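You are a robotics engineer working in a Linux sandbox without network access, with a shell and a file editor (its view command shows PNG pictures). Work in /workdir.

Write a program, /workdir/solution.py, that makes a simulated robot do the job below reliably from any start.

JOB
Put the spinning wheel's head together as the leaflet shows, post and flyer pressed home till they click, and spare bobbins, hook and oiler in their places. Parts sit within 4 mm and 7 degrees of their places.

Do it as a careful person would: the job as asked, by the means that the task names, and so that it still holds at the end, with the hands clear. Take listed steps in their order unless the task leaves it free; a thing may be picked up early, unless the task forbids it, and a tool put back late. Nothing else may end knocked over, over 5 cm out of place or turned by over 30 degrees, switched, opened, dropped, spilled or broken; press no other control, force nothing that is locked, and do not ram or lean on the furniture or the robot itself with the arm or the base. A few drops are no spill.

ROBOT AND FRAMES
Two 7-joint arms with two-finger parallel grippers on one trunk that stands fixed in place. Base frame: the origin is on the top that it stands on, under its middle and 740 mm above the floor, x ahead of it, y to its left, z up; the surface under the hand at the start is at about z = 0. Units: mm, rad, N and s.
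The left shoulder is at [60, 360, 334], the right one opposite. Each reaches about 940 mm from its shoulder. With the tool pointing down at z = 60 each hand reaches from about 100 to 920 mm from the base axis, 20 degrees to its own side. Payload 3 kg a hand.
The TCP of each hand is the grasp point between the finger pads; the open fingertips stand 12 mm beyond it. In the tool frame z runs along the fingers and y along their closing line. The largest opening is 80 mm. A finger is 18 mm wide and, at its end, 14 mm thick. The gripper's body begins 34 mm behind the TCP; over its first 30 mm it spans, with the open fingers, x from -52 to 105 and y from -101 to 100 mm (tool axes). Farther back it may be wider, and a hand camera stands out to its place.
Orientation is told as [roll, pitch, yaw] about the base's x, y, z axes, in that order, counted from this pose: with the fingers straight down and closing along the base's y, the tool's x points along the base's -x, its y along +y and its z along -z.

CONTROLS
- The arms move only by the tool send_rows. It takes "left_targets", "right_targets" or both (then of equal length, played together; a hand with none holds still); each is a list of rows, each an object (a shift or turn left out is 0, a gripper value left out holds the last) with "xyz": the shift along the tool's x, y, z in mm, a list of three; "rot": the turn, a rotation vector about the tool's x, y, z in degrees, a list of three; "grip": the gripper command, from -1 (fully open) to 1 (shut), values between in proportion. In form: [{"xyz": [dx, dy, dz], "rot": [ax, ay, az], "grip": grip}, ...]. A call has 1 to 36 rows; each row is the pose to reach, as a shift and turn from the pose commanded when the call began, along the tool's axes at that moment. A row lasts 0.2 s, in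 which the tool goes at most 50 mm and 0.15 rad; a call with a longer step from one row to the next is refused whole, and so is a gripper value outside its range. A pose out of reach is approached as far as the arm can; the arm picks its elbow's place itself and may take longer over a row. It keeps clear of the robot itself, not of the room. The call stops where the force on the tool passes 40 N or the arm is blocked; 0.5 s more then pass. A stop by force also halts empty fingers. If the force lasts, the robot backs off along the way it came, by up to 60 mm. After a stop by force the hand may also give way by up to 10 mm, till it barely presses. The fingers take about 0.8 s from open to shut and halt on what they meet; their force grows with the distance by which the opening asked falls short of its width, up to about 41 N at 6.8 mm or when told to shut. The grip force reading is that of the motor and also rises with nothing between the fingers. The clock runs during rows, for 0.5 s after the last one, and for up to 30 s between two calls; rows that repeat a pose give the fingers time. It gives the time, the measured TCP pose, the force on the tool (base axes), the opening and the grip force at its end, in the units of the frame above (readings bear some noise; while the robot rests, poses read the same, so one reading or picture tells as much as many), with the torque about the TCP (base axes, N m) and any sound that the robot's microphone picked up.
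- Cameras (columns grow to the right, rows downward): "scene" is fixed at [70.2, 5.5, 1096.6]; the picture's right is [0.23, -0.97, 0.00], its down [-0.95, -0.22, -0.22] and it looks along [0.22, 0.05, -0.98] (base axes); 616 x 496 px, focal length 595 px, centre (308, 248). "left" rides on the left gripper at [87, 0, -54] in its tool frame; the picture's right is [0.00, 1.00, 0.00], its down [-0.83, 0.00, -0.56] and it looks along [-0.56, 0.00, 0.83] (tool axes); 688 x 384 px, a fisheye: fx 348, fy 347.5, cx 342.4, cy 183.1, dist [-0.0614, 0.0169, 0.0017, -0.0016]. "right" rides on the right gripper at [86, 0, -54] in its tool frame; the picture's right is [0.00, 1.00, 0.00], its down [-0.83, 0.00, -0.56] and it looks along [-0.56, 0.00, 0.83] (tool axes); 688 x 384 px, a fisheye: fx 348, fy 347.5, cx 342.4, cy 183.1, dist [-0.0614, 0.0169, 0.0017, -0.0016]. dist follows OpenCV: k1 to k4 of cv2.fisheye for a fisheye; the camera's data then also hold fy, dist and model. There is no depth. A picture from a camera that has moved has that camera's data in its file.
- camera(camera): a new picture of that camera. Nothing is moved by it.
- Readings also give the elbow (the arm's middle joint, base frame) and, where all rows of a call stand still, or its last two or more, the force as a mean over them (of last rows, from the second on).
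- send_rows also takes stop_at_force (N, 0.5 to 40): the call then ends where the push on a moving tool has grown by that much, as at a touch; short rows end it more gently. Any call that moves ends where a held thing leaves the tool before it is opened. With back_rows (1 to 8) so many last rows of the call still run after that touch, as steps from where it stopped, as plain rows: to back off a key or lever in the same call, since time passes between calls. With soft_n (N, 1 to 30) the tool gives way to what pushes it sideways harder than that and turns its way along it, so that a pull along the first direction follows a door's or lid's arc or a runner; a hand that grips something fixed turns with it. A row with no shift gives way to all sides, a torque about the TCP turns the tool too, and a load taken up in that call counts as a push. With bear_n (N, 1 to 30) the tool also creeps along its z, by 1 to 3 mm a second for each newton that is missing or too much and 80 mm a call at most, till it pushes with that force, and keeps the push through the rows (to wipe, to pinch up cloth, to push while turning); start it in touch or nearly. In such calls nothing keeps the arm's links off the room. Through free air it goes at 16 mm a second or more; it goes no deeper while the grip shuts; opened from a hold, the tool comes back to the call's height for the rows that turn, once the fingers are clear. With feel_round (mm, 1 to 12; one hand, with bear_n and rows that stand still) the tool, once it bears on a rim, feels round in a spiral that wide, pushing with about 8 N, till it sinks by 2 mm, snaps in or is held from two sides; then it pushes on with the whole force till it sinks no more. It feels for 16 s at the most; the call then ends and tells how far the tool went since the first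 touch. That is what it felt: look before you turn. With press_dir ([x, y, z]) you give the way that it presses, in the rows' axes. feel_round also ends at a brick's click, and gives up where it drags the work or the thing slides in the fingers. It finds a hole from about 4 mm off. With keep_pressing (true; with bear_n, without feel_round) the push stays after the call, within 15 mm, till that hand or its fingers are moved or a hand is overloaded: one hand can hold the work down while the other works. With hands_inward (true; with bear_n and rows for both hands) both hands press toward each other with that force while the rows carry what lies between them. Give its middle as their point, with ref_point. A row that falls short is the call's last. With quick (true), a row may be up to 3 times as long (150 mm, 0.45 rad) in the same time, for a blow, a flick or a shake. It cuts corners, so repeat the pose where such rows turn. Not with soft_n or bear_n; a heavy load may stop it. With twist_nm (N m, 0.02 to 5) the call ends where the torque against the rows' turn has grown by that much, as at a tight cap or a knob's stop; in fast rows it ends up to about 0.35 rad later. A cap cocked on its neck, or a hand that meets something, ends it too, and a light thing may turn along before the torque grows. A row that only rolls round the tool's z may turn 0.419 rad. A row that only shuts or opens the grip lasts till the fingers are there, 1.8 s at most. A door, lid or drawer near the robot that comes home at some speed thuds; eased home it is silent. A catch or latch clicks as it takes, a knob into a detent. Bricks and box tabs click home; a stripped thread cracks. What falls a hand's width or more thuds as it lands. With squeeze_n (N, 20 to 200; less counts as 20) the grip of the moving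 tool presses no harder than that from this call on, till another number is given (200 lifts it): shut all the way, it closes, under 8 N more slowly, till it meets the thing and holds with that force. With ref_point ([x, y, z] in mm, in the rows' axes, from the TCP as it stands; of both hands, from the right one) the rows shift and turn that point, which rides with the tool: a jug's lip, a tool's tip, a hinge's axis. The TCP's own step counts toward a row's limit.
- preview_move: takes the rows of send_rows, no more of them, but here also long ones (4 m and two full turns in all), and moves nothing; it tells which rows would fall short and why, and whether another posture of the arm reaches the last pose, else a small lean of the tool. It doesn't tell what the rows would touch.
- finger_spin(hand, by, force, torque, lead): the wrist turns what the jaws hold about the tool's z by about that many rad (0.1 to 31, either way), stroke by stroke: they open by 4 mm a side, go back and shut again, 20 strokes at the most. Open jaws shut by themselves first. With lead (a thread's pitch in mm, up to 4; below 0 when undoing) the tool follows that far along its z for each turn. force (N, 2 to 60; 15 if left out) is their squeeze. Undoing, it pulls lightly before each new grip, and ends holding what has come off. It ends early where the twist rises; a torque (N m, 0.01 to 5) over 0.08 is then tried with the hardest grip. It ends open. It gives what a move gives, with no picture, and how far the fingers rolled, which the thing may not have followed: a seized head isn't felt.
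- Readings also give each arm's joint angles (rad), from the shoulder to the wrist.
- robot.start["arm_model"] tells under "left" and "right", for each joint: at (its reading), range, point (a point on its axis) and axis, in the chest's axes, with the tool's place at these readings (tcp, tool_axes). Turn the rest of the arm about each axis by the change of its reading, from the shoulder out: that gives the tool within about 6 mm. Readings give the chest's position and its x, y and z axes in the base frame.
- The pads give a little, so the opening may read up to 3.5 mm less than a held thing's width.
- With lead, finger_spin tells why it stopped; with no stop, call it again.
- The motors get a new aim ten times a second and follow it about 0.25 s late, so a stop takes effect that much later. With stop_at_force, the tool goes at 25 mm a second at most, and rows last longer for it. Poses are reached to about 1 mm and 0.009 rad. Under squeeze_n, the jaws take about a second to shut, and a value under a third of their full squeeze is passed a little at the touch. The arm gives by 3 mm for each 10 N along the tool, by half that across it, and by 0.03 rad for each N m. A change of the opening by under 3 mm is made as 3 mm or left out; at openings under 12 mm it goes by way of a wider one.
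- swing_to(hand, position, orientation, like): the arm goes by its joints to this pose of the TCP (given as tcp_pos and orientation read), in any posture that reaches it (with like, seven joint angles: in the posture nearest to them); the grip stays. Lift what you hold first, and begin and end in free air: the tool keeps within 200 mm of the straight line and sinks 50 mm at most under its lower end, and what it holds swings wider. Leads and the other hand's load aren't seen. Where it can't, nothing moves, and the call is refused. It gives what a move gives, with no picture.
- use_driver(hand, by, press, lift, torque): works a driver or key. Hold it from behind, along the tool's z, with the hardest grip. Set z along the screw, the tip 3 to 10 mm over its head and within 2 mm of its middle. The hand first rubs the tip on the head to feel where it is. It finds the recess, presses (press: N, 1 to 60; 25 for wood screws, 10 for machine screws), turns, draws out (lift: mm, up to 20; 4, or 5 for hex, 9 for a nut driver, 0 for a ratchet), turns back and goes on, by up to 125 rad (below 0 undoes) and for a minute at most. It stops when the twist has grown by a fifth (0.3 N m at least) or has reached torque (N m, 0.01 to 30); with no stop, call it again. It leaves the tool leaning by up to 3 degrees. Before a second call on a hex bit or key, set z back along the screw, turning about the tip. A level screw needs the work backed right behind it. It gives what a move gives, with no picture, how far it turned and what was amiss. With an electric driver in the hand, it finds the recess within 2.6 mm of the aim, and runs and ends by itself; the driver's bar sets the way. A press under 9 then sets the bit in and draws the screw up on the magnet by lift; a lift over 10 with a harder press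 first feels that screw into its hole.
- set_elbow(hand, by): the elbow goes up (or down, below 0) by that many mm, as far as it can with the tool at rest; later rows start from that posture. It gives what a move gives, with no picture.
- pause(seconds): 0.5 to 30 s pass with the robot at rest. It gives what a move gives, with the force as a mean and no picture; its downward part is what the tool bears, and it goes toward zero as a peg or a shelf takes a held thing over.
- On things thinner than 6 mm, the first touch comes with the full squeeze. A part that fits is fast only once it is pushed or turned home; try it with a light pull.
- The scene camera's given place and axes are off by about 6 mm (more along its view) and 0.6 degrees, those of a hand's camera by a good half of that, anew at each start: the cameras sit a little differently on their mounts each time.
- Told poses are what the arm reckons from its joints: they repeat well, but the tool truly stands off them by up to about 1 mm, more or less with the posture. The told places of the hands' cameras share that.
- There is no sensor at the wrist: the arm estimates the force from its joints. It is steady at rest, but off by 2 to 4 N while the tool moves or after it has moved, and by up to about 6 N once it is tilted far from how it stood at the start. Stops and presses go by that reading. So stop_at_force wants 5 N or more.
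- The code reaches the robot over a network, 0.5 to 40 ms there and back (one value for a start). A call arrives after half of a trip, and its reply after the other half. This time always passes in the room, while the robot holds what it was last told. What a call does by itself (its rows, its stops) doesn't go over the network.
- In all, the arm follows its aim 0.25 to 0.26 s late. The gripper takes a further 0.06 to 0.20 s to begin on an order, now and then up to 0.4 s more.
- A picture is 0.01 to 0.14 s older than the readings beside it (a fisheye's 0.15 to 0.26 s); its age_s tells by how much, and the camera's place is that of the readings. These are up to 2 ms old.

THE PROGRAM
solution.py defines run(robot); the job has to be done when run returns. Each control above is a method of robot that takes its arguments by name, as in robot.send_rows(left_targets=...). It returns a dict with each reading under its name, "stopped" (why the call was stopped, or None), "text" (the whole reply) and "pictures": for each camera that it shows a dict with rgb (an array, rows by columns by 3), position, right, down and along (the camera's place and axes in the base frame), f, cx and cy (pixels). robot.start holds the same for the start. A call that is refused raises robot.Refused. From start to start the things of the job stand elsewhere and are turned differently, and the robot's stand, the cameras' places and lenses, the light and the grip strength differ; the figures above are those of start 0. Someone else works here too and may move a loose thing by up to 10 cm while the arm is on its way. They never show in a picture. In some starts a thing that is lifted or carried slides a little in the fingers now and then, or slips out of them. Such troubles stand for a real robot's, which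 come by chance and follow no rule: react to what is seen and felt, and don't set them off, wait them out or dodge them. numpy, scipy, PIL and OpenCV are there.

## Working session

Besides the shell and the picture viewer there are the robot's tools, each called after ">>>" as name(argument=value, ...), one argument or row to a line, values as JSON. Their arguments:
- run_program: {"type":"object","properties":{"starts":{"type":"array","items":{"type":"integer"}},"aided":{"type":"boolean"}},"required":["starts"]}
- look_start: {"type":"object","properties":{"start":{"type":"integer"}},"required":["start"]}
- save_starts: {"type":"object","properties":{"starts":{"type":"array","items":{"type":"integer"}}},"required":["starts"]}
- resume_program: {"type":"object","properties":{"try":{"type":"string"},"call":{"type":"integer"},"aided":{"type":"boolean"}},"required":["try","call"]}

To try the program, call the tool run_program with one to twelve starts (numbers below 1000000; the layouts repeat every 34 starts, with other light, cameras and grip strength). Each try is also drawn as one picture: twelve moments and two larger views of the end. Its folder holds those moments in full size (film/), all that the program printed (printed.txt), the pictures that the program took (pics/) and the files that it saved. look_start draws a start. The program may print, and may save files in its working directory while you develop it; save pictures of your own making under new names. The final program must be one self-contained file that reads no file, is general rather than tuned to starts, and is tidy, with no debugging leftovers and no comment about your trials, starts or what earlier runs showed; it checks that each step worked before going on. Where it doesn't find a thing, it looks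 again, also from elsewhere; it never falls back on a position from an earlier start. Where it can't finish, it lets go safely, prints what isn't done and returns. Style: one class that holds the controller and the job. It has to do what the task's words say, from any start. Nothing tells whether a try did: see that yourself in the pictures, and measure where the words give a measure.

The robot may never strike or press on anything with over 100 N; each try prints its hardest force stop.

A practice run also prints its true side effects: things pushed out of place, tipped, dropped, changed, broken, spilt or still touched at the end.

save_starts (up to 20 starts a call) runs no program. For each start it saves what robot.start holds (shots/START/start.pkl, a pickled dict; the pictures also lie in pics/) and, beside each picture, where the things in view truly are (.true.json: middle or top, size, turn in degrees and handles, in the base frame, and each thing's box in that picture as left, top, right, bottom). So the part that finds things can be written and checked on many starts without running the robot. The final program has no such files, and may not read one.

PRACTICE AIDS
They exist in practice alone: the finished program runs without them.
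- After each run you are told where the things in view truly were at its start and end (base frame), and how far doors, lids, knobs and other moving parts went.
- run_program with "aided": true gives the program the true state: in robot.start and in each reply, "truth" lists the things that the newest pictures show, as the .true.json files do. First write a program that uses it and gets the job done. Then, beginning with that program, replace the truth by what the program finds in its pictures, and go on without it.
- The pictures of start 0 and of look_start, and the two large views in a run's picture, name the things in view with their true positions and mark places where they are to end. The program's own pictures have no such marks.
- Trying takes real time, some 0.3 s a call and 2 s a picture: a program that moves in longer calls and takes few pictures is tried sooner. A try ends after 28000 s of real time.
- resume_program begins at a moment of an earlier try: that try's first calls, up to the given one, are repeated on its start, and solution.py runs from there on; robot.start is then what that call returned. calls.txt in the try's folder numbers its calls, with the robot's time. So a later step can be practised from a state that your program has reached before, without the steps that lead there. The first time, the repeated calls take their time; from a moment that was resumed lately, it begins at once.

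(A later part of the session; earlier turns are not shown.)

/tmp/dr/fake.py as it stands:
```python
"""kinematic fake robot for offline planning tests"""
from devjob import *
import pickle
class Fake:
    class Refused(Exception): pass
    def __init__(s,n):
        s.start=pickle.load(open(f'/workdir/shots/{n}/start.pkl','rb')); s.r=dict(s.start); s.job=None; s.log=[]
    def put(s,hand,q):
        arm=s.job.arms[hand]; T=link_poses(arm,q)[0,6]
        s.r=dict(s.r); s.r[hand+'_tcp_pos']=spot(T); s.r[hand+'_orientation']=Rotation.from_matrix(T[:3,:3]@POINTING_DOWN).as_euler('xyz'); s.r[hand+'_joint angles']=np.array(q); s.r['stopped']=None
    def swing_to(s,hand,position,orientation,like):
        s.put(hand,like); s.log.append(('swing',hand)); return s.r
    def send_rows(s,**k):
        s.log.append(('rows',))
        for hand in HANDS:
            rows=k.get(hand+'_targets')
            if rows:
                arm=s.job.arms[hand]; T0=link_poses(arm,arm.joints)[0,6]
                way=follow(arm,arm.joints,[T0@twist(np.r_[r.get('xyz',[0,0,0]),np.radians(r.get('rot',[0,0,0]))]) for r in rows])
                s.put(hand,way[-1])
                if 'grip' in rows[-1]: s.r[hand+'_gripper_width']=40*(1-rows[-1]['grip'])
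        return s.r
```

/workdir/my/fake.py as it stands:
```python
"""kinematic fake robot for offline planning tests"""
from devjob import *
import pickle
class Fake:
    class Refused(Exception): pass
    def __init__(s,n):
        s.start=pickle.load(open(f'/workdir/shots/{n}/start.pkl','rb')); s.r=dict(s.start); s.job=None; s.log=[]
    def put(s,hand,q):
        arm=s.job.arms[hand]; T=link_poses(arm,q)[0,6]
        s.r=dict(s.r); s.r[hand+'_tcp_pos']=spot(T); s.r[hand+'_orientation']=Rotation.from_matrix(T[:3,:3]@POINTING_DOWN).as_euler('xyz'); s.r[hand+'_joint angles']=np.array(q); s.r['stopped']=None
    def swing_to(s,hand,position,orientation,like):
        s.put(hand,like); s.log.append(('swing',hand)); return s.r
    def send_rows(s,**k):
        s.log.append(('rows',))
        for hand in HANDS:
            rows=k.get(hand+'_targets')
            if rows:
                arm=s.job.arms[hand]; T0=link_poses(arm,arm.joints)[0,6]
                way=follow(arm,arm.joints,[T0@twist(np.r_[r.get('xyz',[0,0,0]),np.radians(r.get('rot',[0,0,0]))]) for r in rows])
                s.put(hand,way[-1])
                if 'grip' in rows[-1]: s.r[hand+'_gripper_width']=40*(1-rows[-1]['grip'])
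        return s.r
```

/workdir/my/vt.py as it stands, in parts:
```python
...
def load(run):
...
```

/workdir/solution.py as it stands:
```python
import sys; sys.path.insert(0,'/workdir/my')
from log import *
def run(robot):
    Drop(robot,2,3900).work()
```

```bash
cd /workdir/my; export OMP_NUM_THREADS=1 OPENBLAS_NUM_THREADS=1; (timeout 540 python3 dry.py 11 > d11.txt 2>&1 &) ; timeout 540 python3 dry.py 22 > d22.txt 2>&1; sleep 20; tail -n 4 d11.txt d22.txt | cut -c1-200; grep -c . d11.txt; grep -E 'BETTER|DRAG|>>>|Trace' d11.txt d22.txt | cut -c1-150; python3 -m pyflakes final.py 2>&1 | head
```

```text
==> d11.txt <==
== 11
  60 316 >>> The head is put together.
    11 {'swing': 111, 'rows': 147, 'snap': 58} cpu 59

==> d22.txt <==
== 22
 156 350 >>> The head is put together.
    22 {'swing': 128, 'rows': 161, 'snap': 61} cpu 155
3
d11.txt:  60 316 >>> The head is put together.
d22.txt: 156 350 >>> The head is put together.
python3.13: No module named pyflakes
```

```bash
cd /workdir; cp my/final.py solution.py; cp -r my/src my/src_039; python3 -c "import ast;ast.parse(open('solution.py').read())"; grep -n -i -E 'dbg|import|open\(' solution.py | head -20; wc -l solution.py
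```

```text
7:from collections import namedtuple
8:from contextlib import suppress
9:from copy import copy
10:from functools import partial
11:from heapq import merge
12:from itertools import islice, product
13:from types import SimpleNamespace
15:import cv2
16:import numpy as np
17:from scipy import ndimage
18:from scipy.spatial import KDTree
19:from scipy.spatial.transform import Rotation
20:from scipy.stats import theilslopes
2494 solution.py
```

>>> run_program(
  starts=[400,401,402,403,404,405,406,407,408,409],
)

```text
start 400: the program ran to its end; ended at 936 s after 485 calls; force stops 0; side effects: none; picture: runs/039_start400/film.png
truly, at the start (base frame, mm): spinning head base middle [297.0, 338.0, 15.0], turned 176.0 degrees; whorl spindle middle [264.0, 644.0, 47.0], turned -12.0 degrees; leather washer middle [152.0, 94.0, 25.0], turned -141.0 degrees; empty bobbin middle [214.0, 19.0, 46.0], turned -141.0 degrees; tension knob middle [529.0, 728.0, 20.0], turned -110.0 degrees; blue threading hook middle [334.0, 720.0, 61.0], turned -90.0 degrees; yellow oiler middle [459.0, 499.0, 40.0], turned -41.0 degrees; steel bobbin pin middle [409.0, 570.0, 65.0], turned -90.0 degrees; red wool bobbin middle [303.0, 17.0, 63.0], turned -51.0 degrees; steel bobbin pin middle [409.0, 645.0, 65.0], turned -90.0 degrees; green wool bobbin middle [361.0, 64.0, 63.0], turned -51.0 degrees; bearing post middle [92.0, 528.0, 18.0], turned 60.0 degrees; wooden flyer middle [255.0, 116.0, 38.0], turned 126.0 degrees; chimes leaflet middle [598.0, -550.0, 133.0], turned -90.0 degrees; spinning head leaflet middle [611.0, 426.0, 133.0], turned -90.0 degrees; spindle parts board middle [331.0, 645.0, 25.0], turned -90.0 degrees
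truly, at the end (base frame, mm): spinning head base middle [330.0, 340.0, 15.0], turned 156.0 degrees; whorl spindle middle [364.0, 369.0, 124.0], turned 61.0 degrees; leather washer middle [382.0, 360.0, 124.0], turned -114.0 degrees; empty bobbin middle [341.0, 379.0, 123.0], turned -114.0 degrees; tension knob middle [400.0, 352.0, 160.0], turned -155.0 degrees; blue threading hook middle [366.0, 275.0, 61.0], turned 171.0 degrees; yellow oiler middle [416.0, 252.0, 46.0], turned -72.0 degrees; steel bobbin pin middle [216.0, 343.0, 65.0], turned 141.0 degrees; red wool bobbin middle [289.0, 311.0, 73.0], turned -84.0 degrees; steel bobbin pin middle [289.0, 310.0, 65.0], turned 155.0 degrees; green wool bobbin middle [216.0, 343.0, 73.0], turned -84.0 degrees; bearing post middle [401.0, 352.0, 82.0], turned -24.0 degrees; wooden flyer middle [318.0, 389.0, 123.0], turned -52.0 degrees; brass vane wheel middle [374.0, -870.0, 65.0], turned -90.0 degrees; steel bell bracket middle [259.0, -750.0, 39.0], turned -90.0 degrees; chime parts board middle [336.0, -815.0, 46.0], turned -90.0 degrees
The head is put together.

start 401: the program ran to its end; ended at 805 s after 396 calls; force stops 0; side effects: none; picture: runs/039_start401/film.png
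truly, at the start (base frame, mm): spinning head base middle [229.0, -91.0, 15.0], turned 17.0 degrees; whorl spindle middle [280.0, 280.0, 47.0], turned -15.0 degrees; leather washer middle [275.0, -275.0, 25.0], turned -174.0 degrees; empty bobbin middle [287.0, -371.0, 46.0], turned -174.0 degrees; tension knob middle [582.0, 168.0, 20.0], turned 101.0 degrees; blue threading hook middle [353.0, 352.0, 61.0], turned -93.0 degrees; yellow oiler middle [330.0, 123.0, 40.0], turned 102.0 degrees; steel bobbin pin middle [421.0, 199.0, 65.0], turned -93.0 degrees; red wool bobbin middle [361.0, -421.0, 63.0], turned -84.0 degrees; steel bobbin pin middle [424.0, 274.0, 65.0], turned -93.0 degrees; green wool bobbin middle [435.0, -413.0, 63.0], turned -84.0 degrees; bearing post middle [78.0, 158.0, 18.0], turned 96.0 degrees; wooden flyer middle [374.0, -312.0, 38.0], turned 93.0 degrees; bobbin board middle [351.0, -352.0, 18.0], turned -84.0 degrees; spinning head leaflet middle [605.0, -98.0, 133.0], turned -85.0 degrees; red chime candle middle [359.0, -610.0, 51.0], turned -90.0 degrees
truly, at the end (base frame, mm): spinning head base middle [275.0, -88.0, 15.0], turned 39.0 degrees; whorl spindle middle [287.0, -130.0, 124.0], turned -53.0 degrees; leather washer middle [270.0, -143.0, 124.0], turned 131.0 degrees; empty bobbin middle [306.0, -115.0, 123.0], turned 131.0 degrees; tension knob middle [254.0, -156.0, 160.0], turned 35.0 degrees; blue threading hook middle [200.0, -91.0, 61.0], turned 91.0 degrees; yellow oiler middle [158.0, -126.0, 46.0], turned -85.0 degrees; steel bobbin pin middle [327.0, 14.0, 65.0], turned -126.0 degrees; red wool bobbin middle [266.0, -36.0, 73.0], turned 24.0 degrees; steel bobbin pin middle [266.0, -37.0, 65.0], turned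 -141.0 degrees; green wool bobbin middle [326.0, 14.0, 73.0], turned -35.0 degrees; bearing post middle [254.0, -157.0, 82.0], turned -141.0 degrees; wooden flyer middle [326.0, -99.0, 123.0], turned -173.0 degrees; red chime candle middle [359.0, -790.0, 51.0], turned -90.0 degrees; red chime candle middle [359.0, -730.0, 51.0], turned -90.0 degrees; brass candle cup middle [279.0, -790.0, 28.0], turned -90.0 degrees
Setback with the spindle: there is no clear way there.
The head is put together.

start 402: the program ran to its end; ended at 960 s after 484 calls; force stops 0; side effects: none; picture: runs/039_start402/film.png
truly, at the start (base frame, mm): spinning head base middle [313.0, 240.0, 15.0], turned -18.0 degrees; whorl spindle middle [203.0, 530.0, 47.0], turned -12.0 degrees; leather washer middle [251.0, 7.0, 25.0], turned -180.0 degrees; empty bobbin middle [253.0, -90.0, 46.0], turned -180.0 degrees; tension knob middle [357.0, 701.0, 20.0], turned -39.0 degrees; blue threading hook middle [272.0, 607.0, 61.0], turned -90.0 degrees; yellow oiler middle [309.0, 737.0, 40.0], turned 152.0 degrees; steel bobbin pin middle [348.0, 457.0, 65.0], turned -90.0 degrees; red wool bobbin middle [322.0, -147.0, 63.0], turned -90.0 degrees; steel bobbin pin middle [348.0, 532.0, 65.0], turned -90.0 degrees; green wool bobbin middle [397.0, -147.0, 63.0], turned -90.0 degrees; bearing post middle [191.0, 725.0, 18.0], turned 155.0 degrees; wooden flyer middle [346.0, -40.0, 38.0], turned 87.0 degrees; spinning head leaflet middle [607.0, 335.0, 133.0], turned -90.0 degrees; spindle parts board middle [270.0, 532.0, 25.0], turned -90.0 degrees; bobbin board middle [319.0, -77.0, 18.0], turned -90.0 degrees
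truly, at the end (base frame, mm): spinning head base middle [350.0, 211.0, 15.0], turned 3.0 degrees; whorl spindle middle [334.0, 170.0, 124.0], turned -92.0 degrees; leather washer middle [313.0, 169.0, 124.0], turned 96.0 degrees; empty bobbin middle [358.0, 172.0, 123.0], turned 96.0 degrees; tension knob middle [292.0, 167.0, 160.0], turned -79.0 degrees; blue threading hook middle [287.0, 253.0, 61.0], turned 3.0 degrees; yellow oiler middle [232.0, 249.0, 46.0], turned -14.0 degrees; steel bobbin pin middle [452.0, 263.0, 65.0], turned -117.0 degrees; red wool bobbin middle [373.0, 258.0, 73.0], turned 4.0 degrees; steel bobbin pin middle [372.0, 258.0, 65.0], turned -41.0 degrees; green wool bobbin middle [452.0, 263.0, 73.0], turned -117.0 degrees; bearing post middle [292.0, 168.0, 82.0], turned 4.0 degrees; wooden flyer middle [383.0, 173.0, 123.0], turned 157.0 degrees; brass vane wheel middle [374.0, -970.0, 65.0], turned -90.0 degrees; steel bell bracket middle [259.0, -850.0, 39.0], turned -90.0 degrees; chime parts board middle [336.0, -915.0, 46.0], turned -90.0 degrees
The head is put together.

start 403: the program ran to its end; ended at 809 s after 406 calls; force stops 0; side effects: none; picture: runs/039_start403/film.png
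truly, at the start (base frame, mm): spinning head base middle [217.0, -48.0, 15.0], turned 51.0 degrees; whorl spindle middle [264.0, 244.0, 47.0], turned -12.0 degrees; leather washer middle [250.0, -306.0, 25.0], turned -165.0 degrees; empty bobbin middle [276.0, -400.0, 46.0], turned -165.0 degrees; tension knob middle [377.0, 435.0, 20.0], turned 52.0 degrees; blue threading hook middle [334.0, 320.0, 61.0], turned -90.0 degrees; yellow oiler middle [166.0, 242.0, 40.0], turned -174.0 degrees; steel bobbin pin middle [409.0, 170.0, 65.0], turned -90.0 degrees; red wool bobbin middle [356.0, -438.0, 63.0], turned -75.0 degrees; steel bobbin pin middle [409.0, 245.0, 65.0], turned -90.0 degrees; green wool bobbin middle [429.0, -419.0, 63.0], turned -75.0 degrees; bearing post middle [522.0, 205.0, 18.0], turned -67.0 degrees; wooden flyer middle [353.0, -328.0, 38.0], turned 104.0 degrees; bobbin board middle [336.0, -371.0, 18.0], turned -75.0 degrees; spinning head leaflet middle [613.0, -134.0, 133.0], turned -89.0 degrees; red chime candle middle [359.0, -610.0, 51.0], turned -90.0 degrees
truly, at the end (base frame, mm): spinning head base middle [260.0, -42.0, 15.0], turned 73.0 degrees; whorl spindle middle [292.0, -72.0, 124.0], turned 163.0 degrees; leather washer middle [286.0, -92.0, 124.0], turned 165.0 degrees; empty bobbin middle [300.0, -48.0, 123.0], turned -123.0 degrees; tension knob middle [280.0, -111.0, 160.0], turned 51.0 degrees; blue threading hook middle [199.0, -86.0, 61.0], turned 103.0 degrees; yellow oiler middle [182.0, -138.0, 46.0], turned 48.0 degrees; steel bobbin pin middle [248.0, 72.0, 65.0], turned -93.0 degrees; red wool bobbin middle [224.0, -4.0, 73.0], turned 57.0 degrees; steel bobbin pin middle [224.0, -4.0, 65.0], turned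 -123.0 degrees; green wool bobbin middle [249.0, 72.0, 73.0], turned -75.0 degrees; bearing post middle [280.0, -111.0, 82.0], turned 73.0 degrees; wooden flyer middle [307.0, -24.0, 123.0], turned -94.0 degrees; red chime candle middle [359.0, -790.0, 51.0], turned -90.0 degrees; red chime candle middle [359.0, -730.0, 51.0], turned -90.0 degrees; brass candle cup middle [279.0, -790.0, 28.0], turned -90.0 degrees
The head is put together.

start 404: the program ran to its end; ended at 867 s after 431 calls; force stops 0; side effects: none; picture: runs/039_start404/film.png
truly, at the start (base frame, mm): spinning head base middle [250.0, -137.0, 15.0], turned 24.0 degrees; whorl spindle middle [264.0, 194.0, 47.0], turned -12.0 degrees; leather washer middle [235.0, -336.0, 25.0], turned -172.0 degrees; empty bobbin middle [249.0, -432.0, 46.0], turned -172.0 degrees; tension knob middle [150.0, 76.0, 20.0], turned -175.0 degrees; blue threading hook middle [334.0, 270.0, 61.0], turned -90.0 degrees; yellow oiler middle [563.0, 163.0, 40.0], turned 30.0 degrees; steel bobbin pin middle [409.0, 120.0, 65.0], turned -90.0 degrees; red wool bobbin middle [324.0, -480.0, 63.0], turned -82.0 degrees; steel bobbin pin middle [409.0, 195.0, 65.0], turned -90.0 degrees; green wool bobbin middle [398.0, -470.0, 63.0], turned -82.0 degrees; bearing post middle [486.0, 128.0, 18.0], turned -102.0 degrees; wooden flyer middle [335.0, -371.0, 38.0], turned 94.0 degrees; spinning head leaflet middle [588.0, -197.0, 133.0], turned -79.0 degrees; bobbin board middle [312.0, -411.0, 18.0], turned -82.0 degrees; spindle parts board middle [331.0, 195.0, 25.0], turned -90.0 degrees
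truly, at the end (base frame, mm): spinning head base middle [286.0, -108.0, 15.0], turned 4.0 degrees; whorl spindle middle [269.0, -149.0, 124.0], turned -91.0 degrees; leather washer middle [249.0, -150.0, 124.0], turned 96.0 degrees; empty bobbin middle [294.0, -147.0, 123.0], turned -89.0 degrees; tension knob middle [228.0, -151.0, 160.0], turned -135.0 degrees; blue threading hook middle [223.0, -67.0, 61.0], turned 49.0 degrees; yellow oiler middle [168.0, -70.0, 46.0], turned 50.0 degrees; steel bobbin pin middle [387.0, -57.0, 65.0], turned -164.0 degrees; red wool bobbin middle [308.0, -61.0, 73.0], turned -12.0 degrees; steel bobbin pin middle [307.0, -61.0, 65.0], turned 4.0 degrees; green wool bobbin middle [387.0, -57.0, 73.0], turned -73.0 degrees; bearing post middle [228.0, -152.0, 82.0], turned 4.0 degrees; wooden flyer middle [319.0, -145.0, 123.0], turned 162.0 degrees; red chime candle middle [359.0, -780.0, 51.0], turned -90.0 degrees; red chime candle middle [359.0, -840.0, 51.0], turned -90.0 degrees; red chime candle middle [359.0, -720.0, 51.0], turned -90.0 degrees
The head is put together.

start 405: the program ran to its end; ended at 2706 s after 891 calls; force stops 2, the hardest at 40 N; side effects: sh full0 on the floor; picture: runs/039_start405/film.png
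truly, at the start (base frame, mm): spinning head base middle [265.0, 165.0, 15.0], turned -3.0 degrees; whorl spindle middle [258.0, 390.0, 47.0], turned -13.0 degrees; leather washer middle [218.0, -21.0, 25.0], turned 148.0 degrees; empty bobbin middle [167.0, -104.0, 46.0], turned 148.0 degrees; tension knob middle [229.0, 550.0, 20.0], turned -84.0 degrees; blue threading hook middle [329.0, 465.0, 61.0], turned -91.0 degrees; yellow oiler middle [533.0, 376.0, 40.0], turned -9.0 degrees; steel bobbin pin middle [402.0, 314.0, 65.0], turned -91.0 degrees; red wool bobbin middle [194.0, -189.0, 63.0], turned -122.0 degrees; steel bobbin pin middle [403.0, 389.0, 65.0], turned -91.0 degrees; green wool bobbin middle [257.0, -229.0, 63.0], turned -122.0 degrees; bearing post middle [535.0, 553.0, 18.0], turned -61.0 degrees; wooden flyer middle [272.0, -112.0, 38.0], turned 54.0 degrees; spinning head leaflet middle [611.0, 77.0, 133.0], turned -92.0 degrees; spindle parts board middle [325.0, 390.0, 25.0], turned -91.0 degrees; bobbin board middle [229.0, -128.0, 18.0], turned -122.0 degrees
truly, at the end (base frame, mm): spinning head base middle [270.0, 165.0, 15.0], turned -2.0 degrees; whorl spindle middle [250.0, 126.0, 124.0], turned 94.0 degrees; leather washer middle [230.0, 126.0, 124.0], turned -94.0 degrees; empty bobbin middle [275.0, 125.0, 123.0], turned 89.0 degrees; tension knob middle [208.0, 127.0, 160.0], turned 175.0 degrees; blue threading hook middle [329.0, 465.0, 61.0], turned -91.0 degrees; yellow oiler middle [533.0, 376.0, 40.0], turned -9.0 degrees; steel bobbin pin middle [377.0, 206.0, 65.0], turned -92.0 degrees; steel bobbin pin middle [297.0, 209.0, 65.0], turned 57.0 degrees; green wool bobbin middle [257.0, -229.0, 63.0], turned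 -123.0 degrees; bearing post middle [209.0, 127.0, 82.0], turned -2.0 degrees; wooden flyer middle [300.0, 124.0, 123.0], turned -176.0 degrees; blue chime base middle [314.0, -750.0, 19.0], turned -90.0 degrees; steel bell bracket middle [259.0, -950.0, 39.0], turned -90.0 degrees; red chime candle middle [359.0, -590.0, 51.0], turned -90.0 degrees; brass candle cup middle [279.0, -590.0, 28.0], turned -90.0 degrees
Setback with the post: the post had moved.
Setback with the post: the post slipped out of the fingers.
Setback with the empty bobbin: the red bobbin slipped out of the fingers.
Setback with the red bobbin: the red bobbin had moved.
Setback with the red bobbin: there is no way to bring the red bobbin to its place.
Setback with the red bobbin: the red bobbin is not to be found.
Setback with the red bobbin: the red bobbin is not to be found.
Setback with the red bobbin: the red bobbin is not to be found.
Setback with the red bobbin: the red bobbin is not to be found.
Setback with the red bobbin: the red bobbin is not to be found.
Setback with the red bobbin: the red bobbin is not to be found.
Setback with the red bobbin: the red bobbin is not to be found.
Setback with the red bobbin: the red bobbin is not to be found.
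Stopped: the red bobbin could not be put in its place.
Not done: red bobbin, green bobbin, oiler, hook.

start 406: the program ran to its end; ended at 880 s after 431 calls; force stops 0; side effects: none; picture: runs/039_start406/film.png
truly, at the start (base frame, mm): spinning head base middle [257.0, 48.0, 15.0], turned -162.0 degrees; whorl spindle middle [256.0, 311.0, 47.0], turned -10.0 degrees; leather washer middle [173.0, -245.0, 25.0], turned -151.0 degrees; empty bobbin middle [221.0, -330.0, 46.0], turned -151.0 degrees; tension knob middle [527.0, 372.0, 20.0], turned -141.0 degrees; blue threading hook middle [324.0, 389.0, 61.0], turned -88.0 degrees; yellow oiler middle [163.0, 246.0, 40.0], turned 125.0 degrees; steel bobbin pin middle [403.0, 241.0, 65.0], turned -88.0 degrees; red wool bobbin middle [308.0, -348.0, 63.0], turned -61.0 degrees; steel bobbin pin middle [401.0, 316.0, 65.0], turned -88.0 degrees; green wool bobbin middle [374.0, -312.0, 63.0], turned -61.0 degrees; bearing post middle [374.0, 492.0, 18.0], turned -169.0 degrees; wooden flyer middle [279.0, -242.0, 38.0], turned 118.0 degrees; spinning head leaflet middle [617.0, -1.0, 133.0], turned -87.0 degrees; bobbin board middle [272.0, -288.0, 18.0], turned -61.0 degrees; spindle parts board middle [323.0, 314.0, 25.0], turned -88.0 degrees
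truly, at the end (base frame, mm): spinning head base middle [290.0, 49.0, 15.0], turned 177.0 degrees; whorl spindle middle [311.0, 88.0, 124.0], turned -87.0 degrees; leather washer middle [331.0, 87.0, 124.0], turned -92.0 degrees; empty bobbin middle [286.0, 89.0, 123.0], turned 86.0 degrees; tension knob middle [352.0, 86.0, 160.0], turned -177.0 degrees; blue threading hook middle [348.0, 1.0, 61.0], turned -153.0 degrees; yellow oiler middle [403.0, -2.0, 46.0], turned 150.0 degrees; steel bobbin pin middle [183.0, 9.0, 65.0], turned -138.0 degrees; red wool bobbin middle [263.0, 4.0, 73.0], turned -167.0 degrees; steel bobbin pin middle [263.0, 5.0, 65.0], turned 177.0 degrees; green wool bobbin middle [183.0, 9.0, 73.0], turned -152.0 degrees; bearing post middle [352.0, 86.0, 82.0], turned -2.0 degrees; wooden flyer middle [261.0, 90.0, 123.0], turned -1.0 degrees; red chime candle middle [359.0, -690.0, 51.0], turned -90.0 degrees; brass candle cup middle [279.0, -690.0, 28.0], turned -90.0 degrees; blue chime base middle [314.0, -850.0, 19.0], turned -90.0 degrees
Setback with the post: the post had moved.
The head is put together.

start 407: the program ran to its end; ended at 274 s after 112 calls; force stops 0; side effects: none; picture: runs/039_start407/film.png
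truly, at the start (base frame, mm): spinning head base middle [227.0, 53.0, 15.0], turned -35.0 degrees; whorl spindle middle [279.0, 333.0, 47.0], turned -10.0 degrees; leather washer middle [280.0, -154.0, 25.0], turned -175.0 degrees; empty bobbin middle [290.0, -252.0, 46.0], turned -175.0 degrees; tension knob middle [443.0, 124.0, 11.0], turned -180.0 degrees; blue threading hook middle [346.0, 411.0, 61.0], turned -88.0 degrees; yellow oiler middle [427.0, 81.0, 40.0], turned 102.0 degrees; steel bobbin pin middle [426.0, 263.0, 65.0], turned -88.0 degrees; red wool bobbin middle [362.0, -303.0, 63.0], turned -85.0 degrees; steel bobbin pin middle [424.0, 338.0, 65.0], turned -88.0 degrees; green wool bobbin middle [437.0, -297.0, 63.0], turned -85.0 degrees; bearing post middle [425.0, 515.0, 18.0], turned -32.0 degrees; wooden flyer middle [378.0, -195.0, 38.0], turned 92.0 degrees; spinning head leaflet middle [634.0, 102.0, 133.0], turned -89.0 degrees; bobbin board middle [354.0, -234.0, 18.0], turned -85.0 degrees; spindle parts board middle [346.0, 336.0, 25.0], turned -88.0 degrees
truly, at the end (base frame, mm): spinning head base middle [234.0, 49.0, 15.0], turned -34.0 degrees; whorl spindle middle [113.0, 83.0, 124.0], turned 1.0 degrees; leather washer middle [280.0, -154.0, 25.0], turned -175.0 degrees; empty bobbin middle [290.0, -252.0, 46.0], turned -175.0 degrees; tension knob middle [443.0, 124.0, 11.0], turned -180.0 degrees; blue threading hook middle [346.0, 411.0, 61.0], turned -88.0 degrees; yellow oiler middle [427.0, 81.0, 40.0], turned 102.0 degrees; steel bobbin pin middle [426.0, 263.0, 65.0], turned -88.0 degrees; red wool bobbin middle [362.0, -303.0, 63.0], turned -85.0 degrees; steel bobbin pin middle [424.0, 338.0, 65.0], turned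 -88.0 degrees; green wool bobbin middle [437.0, -297.0, 63.0], turned -85.0 degrees; bearing post middle [162.0, 50.0, 82.0], turned -34.0 degrees; wooden flyer middle [378.0, -195.0, 38.0], turned 92.0 degrees; red chime candle middle [359.0, -690.0, 51.0], turned -90.0 degrees; brass candle cup middle [279.0, -690.0, 28.0], turned -90.0 degrees; blue chime base middle [314.0, -850.0, 19.0], turned -90.0 degrees
Setback with the spindle: there is no clear way there.
Setback with the spindle: there is no clear way there.
Setback with the spindle: there is no clear way there.
Setback with the spindle: there is no clear way there.
Setback with the spindle: there is no clear way there.
Setback with the spindle: there is no clear way there.
Setback with the spindle: there is no clear way there.
Setback with the spindle: there is no clear way there.
Setback with the spindle: there is no clear way there.
Setback with the spindle: there is no clear way there.
Stopped: the spindle could not be put in its place.
Not done: washer, empty bobbin, flyer, knob, inner pin, outer pin, red bobbin, green bobbin, oiler, hook.

start 408: the program ran to its end; ended at 734 s after 368 calls; force stops 0; side effects: none; picture: runs/039_start408/film.png
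truly, at the start (base frame, mm): spinning head base middle [284.0, 15.0, 15.0], turned -171.0 degrees; whorl spindle middle [248.0, 305.0, 47.0], turned -10.0 degrees; leather washer middle [244.0, -182.0, 25.0], turned -177.0 degrees; empty bobbin middle [250.0, -279.0, 46.0], turned -177.0 degrees; tension knob middle [107.0, 211.0, 20.0], turned 160.0 degrees; blue threading hook middle [315.0, 383.0, 61.0], turned -88.0 degrees; yellow oiler middle [429.0, 174.0, 40.0], turned -45.0 degrees; steel bobbin pin middle [396.0, 236.0, 65.0], turned -88.0 degrees; red wool bobbin middle [320.0, -333.0, 63.0], turned -87.0 degrees; steel bobbin pin middle [393.0, 311.0, 65.0], turned -88.0 degrees; green wool bobbin middle [395.0, -330.0, 63.0], turned -87.0 degrees; bearing post middle [304.0, 533.0, 18.0], turned 176.0 degrees; wooden flyer middle [340.0, -225.0, 38.0], turned 90.0 degrees; spinning head leaflet middle [618.0, 8.0, 133.0], turned -89.0 degrees; bobbin board middle [315.0, -263.0, 18.0], turned -87.0 degrees; red chime candle middle [359.0, -510.0, 51.0], turned -90.0 degrees
truly, at the end (base frame, mm): spinning head base middle [276.0, 13.0, 15.0], turned -170.0 degrees; whorl spindle middle [287.0, 56.0, 124.0], turned -75.0 degrees; leather washer middle [307.0, 59.0, 124.0], turned 97.0 degrees; empty bobbin middle [263.0, 52.0, 123.0], turned 99.0 degrees; tension knob middle [328.0, 63.0, 160.0], turned -133.0 degrees; blue threading hook middle [342.0, -21.0, 61.0], turned -156.0 degrees; yellow oiler middle [396.0, -11.0, 46.0], turned -36.0 degrees; steel bobbin pin middle [180.0, -49.0, 65.0], turned -126.0 degrees; red wool bobbin middle [259.0, -35.0, 73.0], turned -95.0 degrees; steel bobbin pin middle [259.0, -35.0, 65.0], turned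 99.0 degrees; green wool bobbin middle [180.0, -49.0, 73.0], turned 115.0 degrees; bearing post middle [328.0, 63.0, 82.0], turned 10.0 degrees; wooden flyer middle [238.0, 48.0, 123.0], turned 15.0 degrees; red chime candle middle [359.0, -690.0, 51.0], turned -90.0 degrees; brass candle cup middle [279.0, -690.0, 28.0], turned -90.0 degrees; blue chime base middle [314.0, -850.0, 19.0], turned -90.0 degrees
The head is put together.

start 409: the program ran to its end; ended at 914 s after 435 calls; force stops 0; side effects: none; picture: runs/039_start409/film.png
truly, at the start (base frame, mm): spinning head base middle [185.0, -92.0, 15.0], turned 78.0 degrees; whorl spindle middle [264.0, 194.0, 47.0], turned -12.0 degrees; leather washer middle [288.0, -323.0, 25.0], turned 168.0 degrees; empty bobbin middle [269.0, -419.0, 46.0], turned 168.0 degrees; tension knob middle [190.0, 332.0, 20.0], turned -63.0 degrees; blue threading hook middle [334.0, 270.0, 61.0], turned -90.0 degrees; yellow oiler middle [107.0, 125.0, 40.0], turned 20.0 degrees; steel bobbin pin middle [409.0, 120.0, 65.0], turned -90.0 degrees; red wool bobbin middle [324.0, -489.0, 63.0], turned -102.0 degrees; steel bobbin pin middle [409.0, 195.0, 65.0], turned -90.0 degrees; green wool bobbin middle [397.0, -505.0, 63.0], turned -102.0 degrees; bearing post middle [396.0, -20.0, 18.0], turned -177.0 degrees; wooden flyer middle [370.0, -390.0, 38.0], turned 75.0 degrees; spinning head leaflet middle [604.0, -16.0, 133.0], turned -90.0 degrees; red chime candle middle [359.0, -660.0, 51.0], turned -90.0 degrees; bobbin board middle [336.0, -420.0, 18.0], turned -102.0 degrees
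truly, at the end (base frame, mm): spinning head base middle [189.0, -56.0, 15.0], turned 81.0 degrees; whorl spindle middle [225.0, -82.0, 124.0], turned -4.0 degrees; leather washer middle [222.0, -101.0, 124.0], turned 173.0 degrees; empty bobbin middle [229.0, -57.0, 123.0], turned 173.0 degrees; tension knob middle [219.0, -122.0, 160.0], turned 23.0 degrees; blue threading hook middle [134.0, -108.0, 61.0], turned 96.0 degrees; yellow oiler middle [126.0, -163.0, 46.0], turned 124.0 degrees; steel bobbin pin middle [161.0, 54.0, 65.0], turned -23.0 degrees; red wool bobbin middle [147.0, -25.0, 73.0], turned 36.0 degrees; steel bobbin pin middle [148.0, -25.0, 65.0], turned -69.0 degrees; green wool bobbin middle [162.0, 54.0, 73.0], turned -10.0 degrees; bearing post middle [219.0, -122.0, 82.0], turned 81.0 degrees; wooden flyer middle [233.0, -32.0, 123.0], turned -126.0 degrees; red chime candle middle [359.0, -780.0, 51.0], turned -90.0 degrees; red chime candle middle [359.0, -840.0, 51.0], turned -90.0 degrees; red chime candle middle [359.0, -720.0, 51.0], turned -90.0 degrees
Setback with the spindle: the right arm was stopped on its way.
Setback with the spindle: the right arm was stopped on its way.
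Setback with the spindle: the spindle had moved.
The head is put together.
```

```bash
cd /workdir/runs/039_start407; ls . film pics | head -80; cat printed.txt | head; tail -n 45 calls.txt | cut -c1-220
```

```text
.:
calls.txt
film
film.png
pics
printed.txt
solution.py

film:
00_0s.png
01_16s.png
02_31s.png
03_70s.png
04_81s.png
05_117s.png
06_138s.png
07_173s.png
08_194s.png
09_218s.png
10_256s.png
11_274s.png

pics:
000_left.json
000_left.png
000_right.json
000_right.png
000_scene.json
000_scene.png
002_left.json
002_left.png
005_left.json
005_left.png
008_left.json
008_left.png
010_left.json
010_left.png
013_right.json
013_right.png
015_right.json
015_right.png
018_right.json
018_right.png
019_scene.json
019_scene.png
022_right.json
022_right.png
024_right.json
024_right.png
027_right.json
027_right.png
033_left.json
033_left.png
036_left.json
036_left.png
040_left.json
040_left.png
047_left.json
047_left.png
051_left.json
051_left.png
054_left.json
054_left.png
057_left.json
057_left.png
059_left.json
059_left.png
064_left.json
064_left.png
080_left.json
080_left.png
081_right.json
081_right.png
093_left.json
093_left.png
101_right.json
101_right.png
113_right.json
113_right.png
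114_left.json
Setback with the spindle: there is no clear way there.
Setback with the spindle: there is no clear way there.
Setback with the spindle: there is no clear way there.
Setback with the spindle: there is no clear way there.
Setback with the spindle: there is no clear way there.
Setback with the spindle: there is no clear way there.
Setback with the spindle: there is no clear way there.
Setback with the spindle: there is no clear way there.
Setback with the spindle: there is no clear way there.
Setback with the spindle: there is no clear way there.
68 205.0 s send_rows
69 206.0 s send_rows
70 206.9 s send_rows
71 207.8 s send_rows
72 209.0 s send_rows
73 210.1 s send_rows
74 210.2 s camera
75 217.9 s send_rows
76 220.1 s swing_to
77 222.2 s swing_to
78 223.6 s swing_to
79 226.7 s swing_to
80 227.8 s swing_to
81 227.9 s camera
82 230.5 s send_rows
83 231.9 s send_rows
84 233.2 s send_rows
85 234.4 s send_rows
86 237.5 s swing_to
87 238.9 s swing_to
88 239.9 s swing_to
89 243.1 s swing_to
90 244.5 s swing_to
91 244.5 s camera
92 244.6 s camera
93 248.3 s send_rows
94 250.4 s send_rows
95 250.5 s camera
96 250.5 s camera
97 253.0 s send_rows
98 253.0 s camera
99 254.6 s send_rows
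100 254.6 s camera
101 256.2 s send_rows
102 256.2 s camera
103 257.9 s send_rows
104 257.9 s camera
105 259.3 s send_rows
106 260.4 s send_rows
107 260.5 s camera
108 265.8 s swing_to
109 267.1 s swing_to
110 268.6 s swing_to
111 271.5 s swing_to
112 274.5 s swing_to
```

View /workdir/runs/039_start407/film.png

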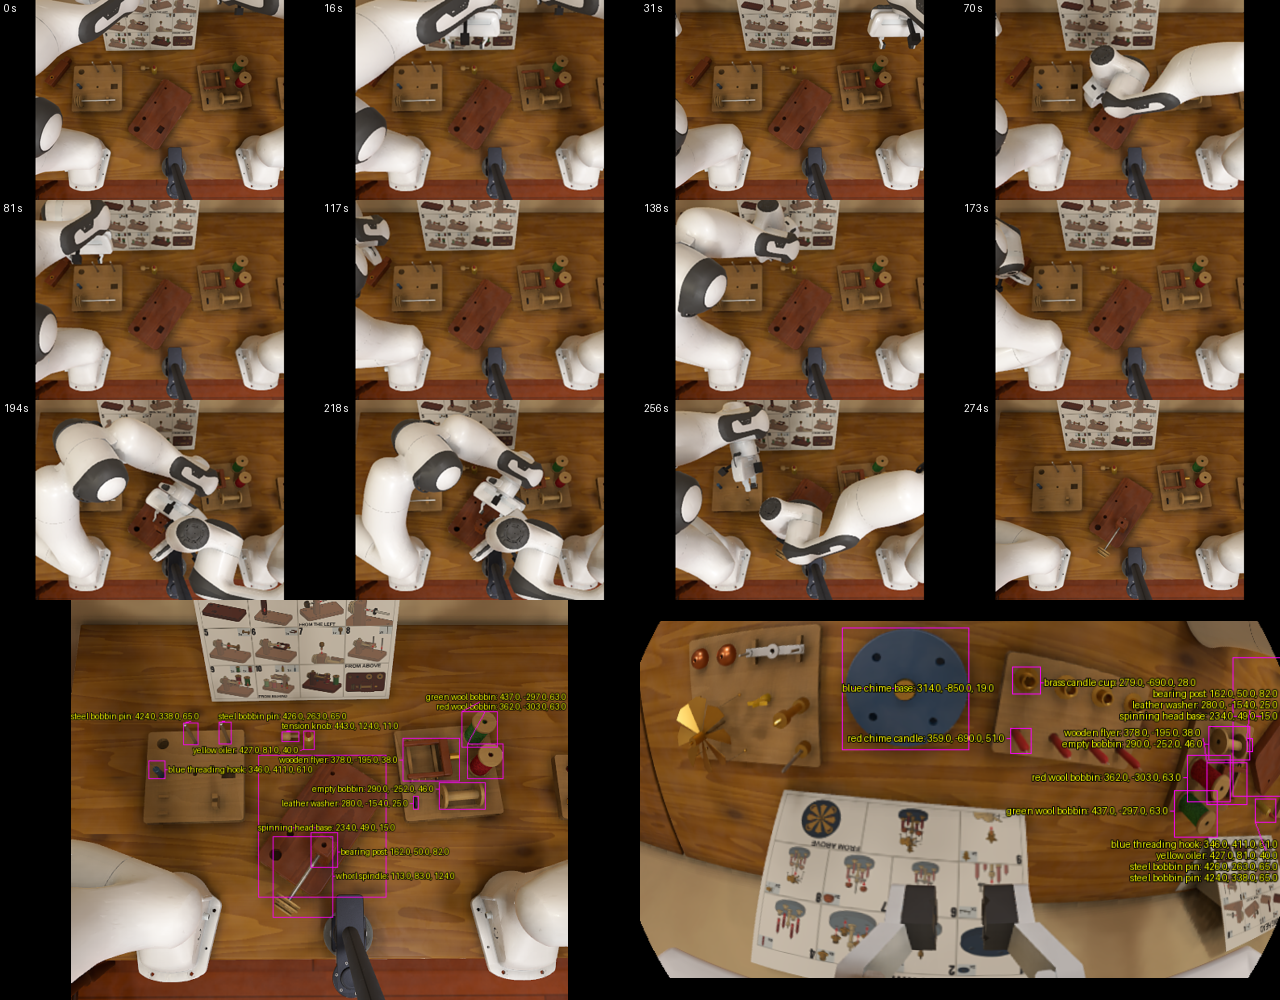

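View /workdir/runs/039_start405/film.png

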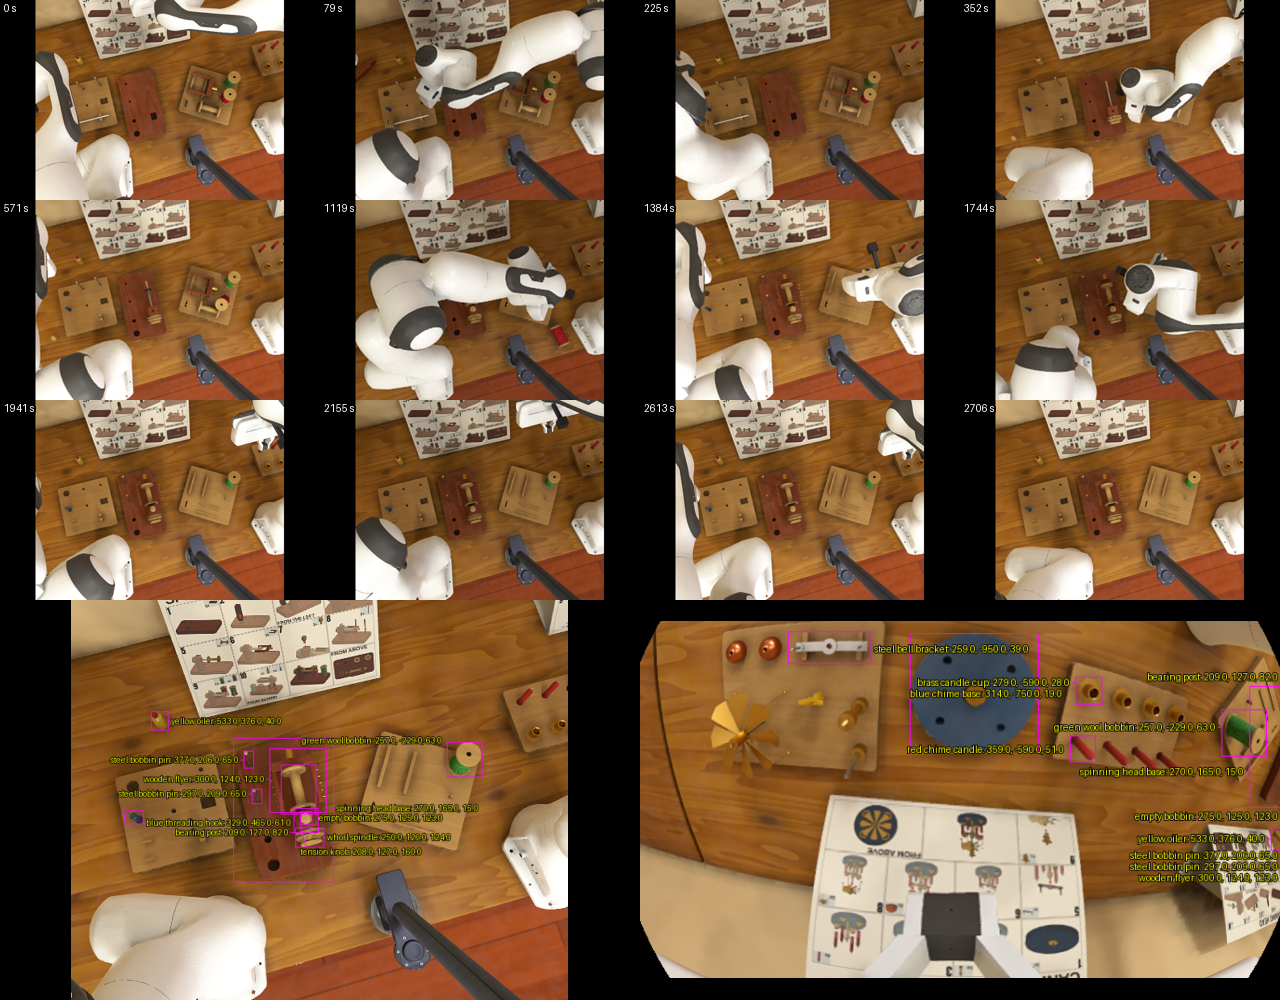

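```bash
cd /workdir/runs; ls 039_start405/film; ls 039_start405/pics | grep png | tr '\n' ' ' | cut -c1-2500; echo; grep -n -v -E 'send_rows$|swing_to$|camera$' 039_start405/calls.txt | head -20; grep -n -v -E 'send_rows$|swing_to$|camera$' 039_start409/calls.txt | head; ls -la --time-style=full-iso 039_start*/printed.txt; cat ../my/z8.py | head -60; cat ../my/dry.py
```

```text
00_0s.png
01_79s.png
02_225s.png
03_352s.png
04_571s.png
05_1119s.png
06_1384s.png
07_1744s.png
08_1941s.png
09_2155s.png
10_2613s.png
11_2706s.png
000_left.png 000_right.png 000_scene.png 002_left.png 005_left.png 011_left.png 013_left.png 017_right.png 019_right.png 022_right.png 023_scene.png 026_right.png 028_right.png 032_right.png 038_left.png 041_left.png 045_left.png 049_left.png 053_left.png 056_left.png 059_left.png 062_left.png 065_left.png 068_left.png 070_left.png 083_left.png 086_left.png 090_left.png 103_left.png 104_right.png 115_left.png 123_right.png 134_right.png 135_left.png 139_right.png 140_left.png 142_left.png 144_left.png 146_left.png 148_left.png 151_right.png 156_right.png 166_right.png 183_right.png 184_left.png 187_right.png 188_left.png 193_right.png 201_left.png 215_left.png 217_left.png 224_right.png 227_left.png 229_left.png 231_left.png 233_left.png 236_right.png 239_right.png 242_right.png 243_scene.png 248_left.png 250_left.png 252_left.png 257_left.png 266_left.png 267_right.png 277_left.png 278_right.png 281_left.png 282_right.png 287_left.png 297_left.png 314_left.png 315_right.png 318_left.png 319_right.png 338_left.png 349_left.png 356_left.png 363_left.png 371_right.png 379_right.png 386_right.png 389_right.png 397_right.png 404_right.png 411_right.png 420_left.png 422_left.png 425_left.png 435_left.png 437_left.png 440_left.png 447_left.png 451_left.png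 453_left.png 459_left.png 461_left.png 464_left.png 497_left.png 503_left.png 506_left.png 521_left.png 525_left.png 527_left.png 536_left.png 540_left.png 543_left.png 547_left.png 572_left.png 577_left.png 579_left.png 582_left.png 584_left.png 586_left.png 588_left.png 590_right.png 594_right.png 596_right.png 597_scene.png 599_left.png 602_left.png 605_left.png 607_left.png 610_right.png 613_right.png 615_right.png 616_scene.png 621_left.png 623_left.png 625_left.png 630_left.png 633_left.png 636_left.png 638_left.png 641_right.png 644_right.png 646_right.png 647_scene.png 649_left.png 653_left.png 657_left.png 659_left.png 662_right.png 665_right.png 667_right.png 668_scene.png 670_right.png 675_left.png 681_right.png 684_left.png 687_left.png 692_left.png 694_left.png 697_right.png 700_right.png 702_right.png 703_scene.png 705_left.png 712_left.png 715_left.png 717_left.png 719_right.png 721_right.png 723_right.png 724_scene.png 729_left.png 734_right.png 737_left.png 741_left.png 744_left.png 746_left.png 748_right.png 750_right.png 751_scene.png 753_left.png 755_left.png 758_left.png 760_left.png 762_right.png 764_right.png 766_right.png 767_scene.png 772_left.png 774_left.png 776_left.png 781_left.png

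-rw-r--r-- 1 agent agent  26 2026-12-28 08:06:38.104642026 +0000 039_start400/printed.txt
-rw-r--r-- 1 agent agent  81 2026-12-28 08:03:04.892315742 +0000 039_start401/printed.txt
-rw-r--r-- 1 agent agent  26 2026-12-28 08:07:28.820202174 +0000 039_start402/printed.txt
-rw-r--r-- 1 agent agent  26 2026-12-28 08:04:07.532211213 +0000 039_start403/printed.txt
-rw-r--r-- 1 agent agent  26 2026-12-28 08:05:50.461193909 +0000 039_start404/printed.txt
-rw-r--r-- 1 agent agent 931 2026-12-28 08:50:14.416086956 +0000 039_start405/printed.txt
-rw-r--r-- 1 agent agent  69 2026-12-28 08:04:56.236209026 +0000 039_start406/printed.txt
-rw-r--r-- 1 agent agent 708 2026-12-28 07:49:29.036250665 +0000 039_start407/printed.txt
-rw-r--r-- 1 agent agent  26 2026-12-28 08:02:15.356216251 +0000 039_start408/printed.txt
-rw-r--r-- 1 agent agent 203 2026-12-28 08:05:41.080207012 +0000 039_start409/printed.txt
"""random falls, dry: z8.py seed0 seed1"""
from dry import *
import dry; dry.V=len(sys.argv)>3
class T(Dry):
    def locate(s,name,views=()):
        if name in PARTS: s.at[name]=settled(MODELS[name],s.at[name],s.ground([name]))
    def say(s,*a):
        super().say(*a) if dry.V else None
        if a[0] in('SHOVE','DRAG','SET_DOWN','TAKE'): s.ev.append(a[0][:2].lower()+(':'+a[1] if a[0]=='TAKE' and a[1]!=s.name else ''))
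    def keep_state(s,*a,**k): pass
def case(seed):
    rng=np.random.default_rng(seed); n=int(rng.integers(34)); name=list(PARTS)[seed%12]
    j=T(n); j.ev=[]; j.name=name; j.skip_to(name); src=spot(j.at[name]); j.on.pop(name,None); j.forget(name); m=MODELS[name]; b=fill(m.solids,4)
    while True:
        u=rng.random(); p=src+(u>.5)*rng.random()*(spot(j.place_of(name))-src)+rng.normal(0,45,3)
        tilt,roll=RESTS[name][rng.integers(len(RESTS[name]))] if rng.random()<.3 else RESTS[name][-1]
        P=settled(m,shift(*p[:2])@turn(Z,rng.uniform(0,360))@resting(m,tilt,roll),j.ground([name]))
        if clearance(j.obstacles(),carry(P[None],b[:,:3]),b[:,3])[0]>-1 and 20<p[0]: break
    j.at[name]=P; return j,n,name
if __name__=='__main__':
  for seed in range(int(sys.argv[1]),int(sys.argv[2])):
    j,n,name=case(seed); P=j.at[name]; t=time.process_time(); r='FAIL'
    for j.setbacks in range(4):
        try: j.fetch(name); r='ok'; break
        except Setback as e: j.ev.append('!'+str(e)[:18]); j.draw_back()
    if r!='ok' or len(j.ev)>1: print(seed,n,name,f1(spot(P)),'tilt %d'%angle(P[:3,2],Z),r,*j.ev,'%.0fs'%(time.process_time()-t),flush=True)
"""dry run of the planning and the steps on the kinematic fake: dry.py n,n [v]"""
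from log import *
from fake import Fake
import f1 as F
class Dry(Log):
    def __init__(s,n):
        f=Fake(n); s.n=n; super().__init__(f); f.job=s
    def say(s,*a):
        if V or a[0]=='>>>': print('%4.0f'%time.process_time(),len(s.robot.r.log),*a,flush=True)
    def snap(s,camera):
        s.robot.r.log.append(('snap',)); return SimpleNamespace(camera=camera,told=s.arms[camera].tool@CAMERA_MOUNT,tools={h:a.tool for h,a in s.arms.items()})
    def fit(s,items,views,*a,**k):
        for i in items: i.support,i.count,i.evidence=.8,200,.8
    def survey(s):
        w=F.world(s.n); s.at,s.keep_out,s.top=w.at,w.keep_out,w.top; s.top=(0,690 if s.n==13 else 730),(-1000,{12:850,15:850,18:850,19:850,0:660,21:660,13:510}.get(s.n) or min(e for e in (460,660,850,1050) if e>max([w.at['spindle board'][1,3]+150]+[T[1,3]-20 for T in w.at.values()]))); s.room=surroundings(s.top[0][1],*s.top[1]); s.on={p:(b,T) for b,seats in SEATS.items() for p,T in seats.items()}
    def locate(s,name,views=()): s.at[name]=shift(300,560,18)
    def skip_to(s,name):
        s.survey(); s.first_at=dict(s.at)
        for a in s.arms.values(): s.robot.r.put(a.hand,RESTING)
        s.note(s.robot.r.r)
        for n in list(PARTS)[:list(PARTS).index(name)]: s.on[n]='base',PLACES[n]
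        s.move('base',s.at['base'])
    def take(s,arm,name,hold): s.w=hold.width-.5; super().take(arm,name,hold)
    def jaws(s,arm,width,**k): super().jaws(arm,s.w if 'squeeze_n' in k else width)
    def drag(s,name,handle,holds,pose): s.w=holds[0].width-.5; super().drag(name,handle,holds,pose)
    def press_home(s,*a): pass
    def gauge_spindle(s): s.spindle_in_doubt=False; s.say('>>>','gauge')
    def take_aim(s,arm): s.watch(arm); s.say('aim',s.other(arm).watching); return True
    def save(s): pass
if __name__=='__main__':
    V=len(sys.argv)>2
    for n in map(int,sys.argv[1].split(',')):
        t=time.process_time(); print('==',n); j=Dry(n); j.work(); L=[l[0] for l in j.robot.r.log]
        print('   ',n,{k:L.count(k) for k in set(L)},'cpu %.0f'%(time.process_time()-t),flush=True)
```

```bash
cd /workdir/my; cat > a4.py <<'EOF'
import sys,cv2,numpy as np,glob
run=sys.argv[1]; ims=[]
for n in sys.argv[2].split(','):
    f=glob.glob('../runs/%s/pics/%s_*.png'%(run,n))[0] if n[0]!='f' else glob.glob('../runs/%s/film/%s_*.png'%(run,n[1:]))[0]
    im=cv2.imread(f); im=cv2.resize(im,(500,int(500*im.shape[0]/im.shape[1]))); c=np.zeros((300,500,3),np.uint8)
    if im.shape[0]>300: im=cv2.resize(im,(int(500*300/im.shape[0]),300))
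    else: im=im[::-1,::-1]
    c[:im.shape[0],:im.shape[1]]=np.clip(im*1.25,0,255); cv2.putText(c,f.split('/')[-1],(5,15),0,.5,(255,255,255),1); ims.append(c)
while len(ims)%4: ims.append(ims[0]*0)
cv2.imwrite('v.png',np.vstack([np.hstack(ims[i:i+4]) for i in range(0,len(ims),4)]))
EOF
python3 a4.py 039_start405 193,201,215,217,224,227,229,231,233,248,250,252,257,363,371,379,386,389,397,404; python3 - <<'EOF'
import json,glob
for f in sorted(glob.glob('/workdir/runs/039_start405/pics/*.json')):
    n=int(f.split('/')[-1][:3])
    if 185<n<470:
        d=json.load(open(f)); print(f.split('/')[-1][:-5],[round(x) for x in d['position']],end='; ')
EOF
```

```text
187_right [430, 128, 163]; 188_left [60, 106, 175]; 193_right [413, 140, 210]; 201_left [108, -185, 213]; 215_left [203, -67, 310]; 217_left [400, -265, 299]; 224_right [150, -366, 525]; 227_left [294, 662, 447]; 229_left [374, 312, 497]; 231_left [293, 62, 446]; 233_left [294, 481, 447]; 236_right [292, -457, 496]; 239_right [292, -98, 496]; 242_right [293, -288, 447]; 243_scene [16, 164, 1186]; 248_left [100, -145, 249]; 250_left [291, -142, 219]; 252_left [217, -46, 218]; 257_left [159, -118, 174]; 266_left [368, 56, 163]; 267_right [470, -304, 266]; 277_left [368, 56, 163]; 278_right [212, 127, 214]; 281_left [335, 55, 160]; 282_right [212, 127, 214]; 287_left [250, 18, 185]; 297_left [218, -195, 172]; 314_left [458, 117, 208]; 315_right [59, 119, 181]; 318_left [421, 120, 207]; 319_right [59, 119, 181]; 338_left [401, 120, 255]; 349_left [242, 561, 173]; 356_left [197, 149, 320]; 363_left [213, 116, 312]; 371_right [372, 280, 196]; 379_right [368, 275, 195]; 386_right [378, 284, 192]; 389_right [463, 374, 222]; 397_right [440, 264, 219]; 404_right [439, 265, 216]; 411_right [126, -127, 235]; 420_left [194, -50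, 310]; 422_left [84, -171, 214]; 425_left [231, -217, 183]; 435_left [269, -108, 259]; 437_left [84, -169, 214]; 440_left [230, -215, 184]; 447_left [173, -243, 310]; 451_left [137, -235, 215]; 453_left [54, -100, 184]; 459_left [182, -242, 310]; 461_left [83, -155, 215]; 464_left [221, -149, 138]; 
```

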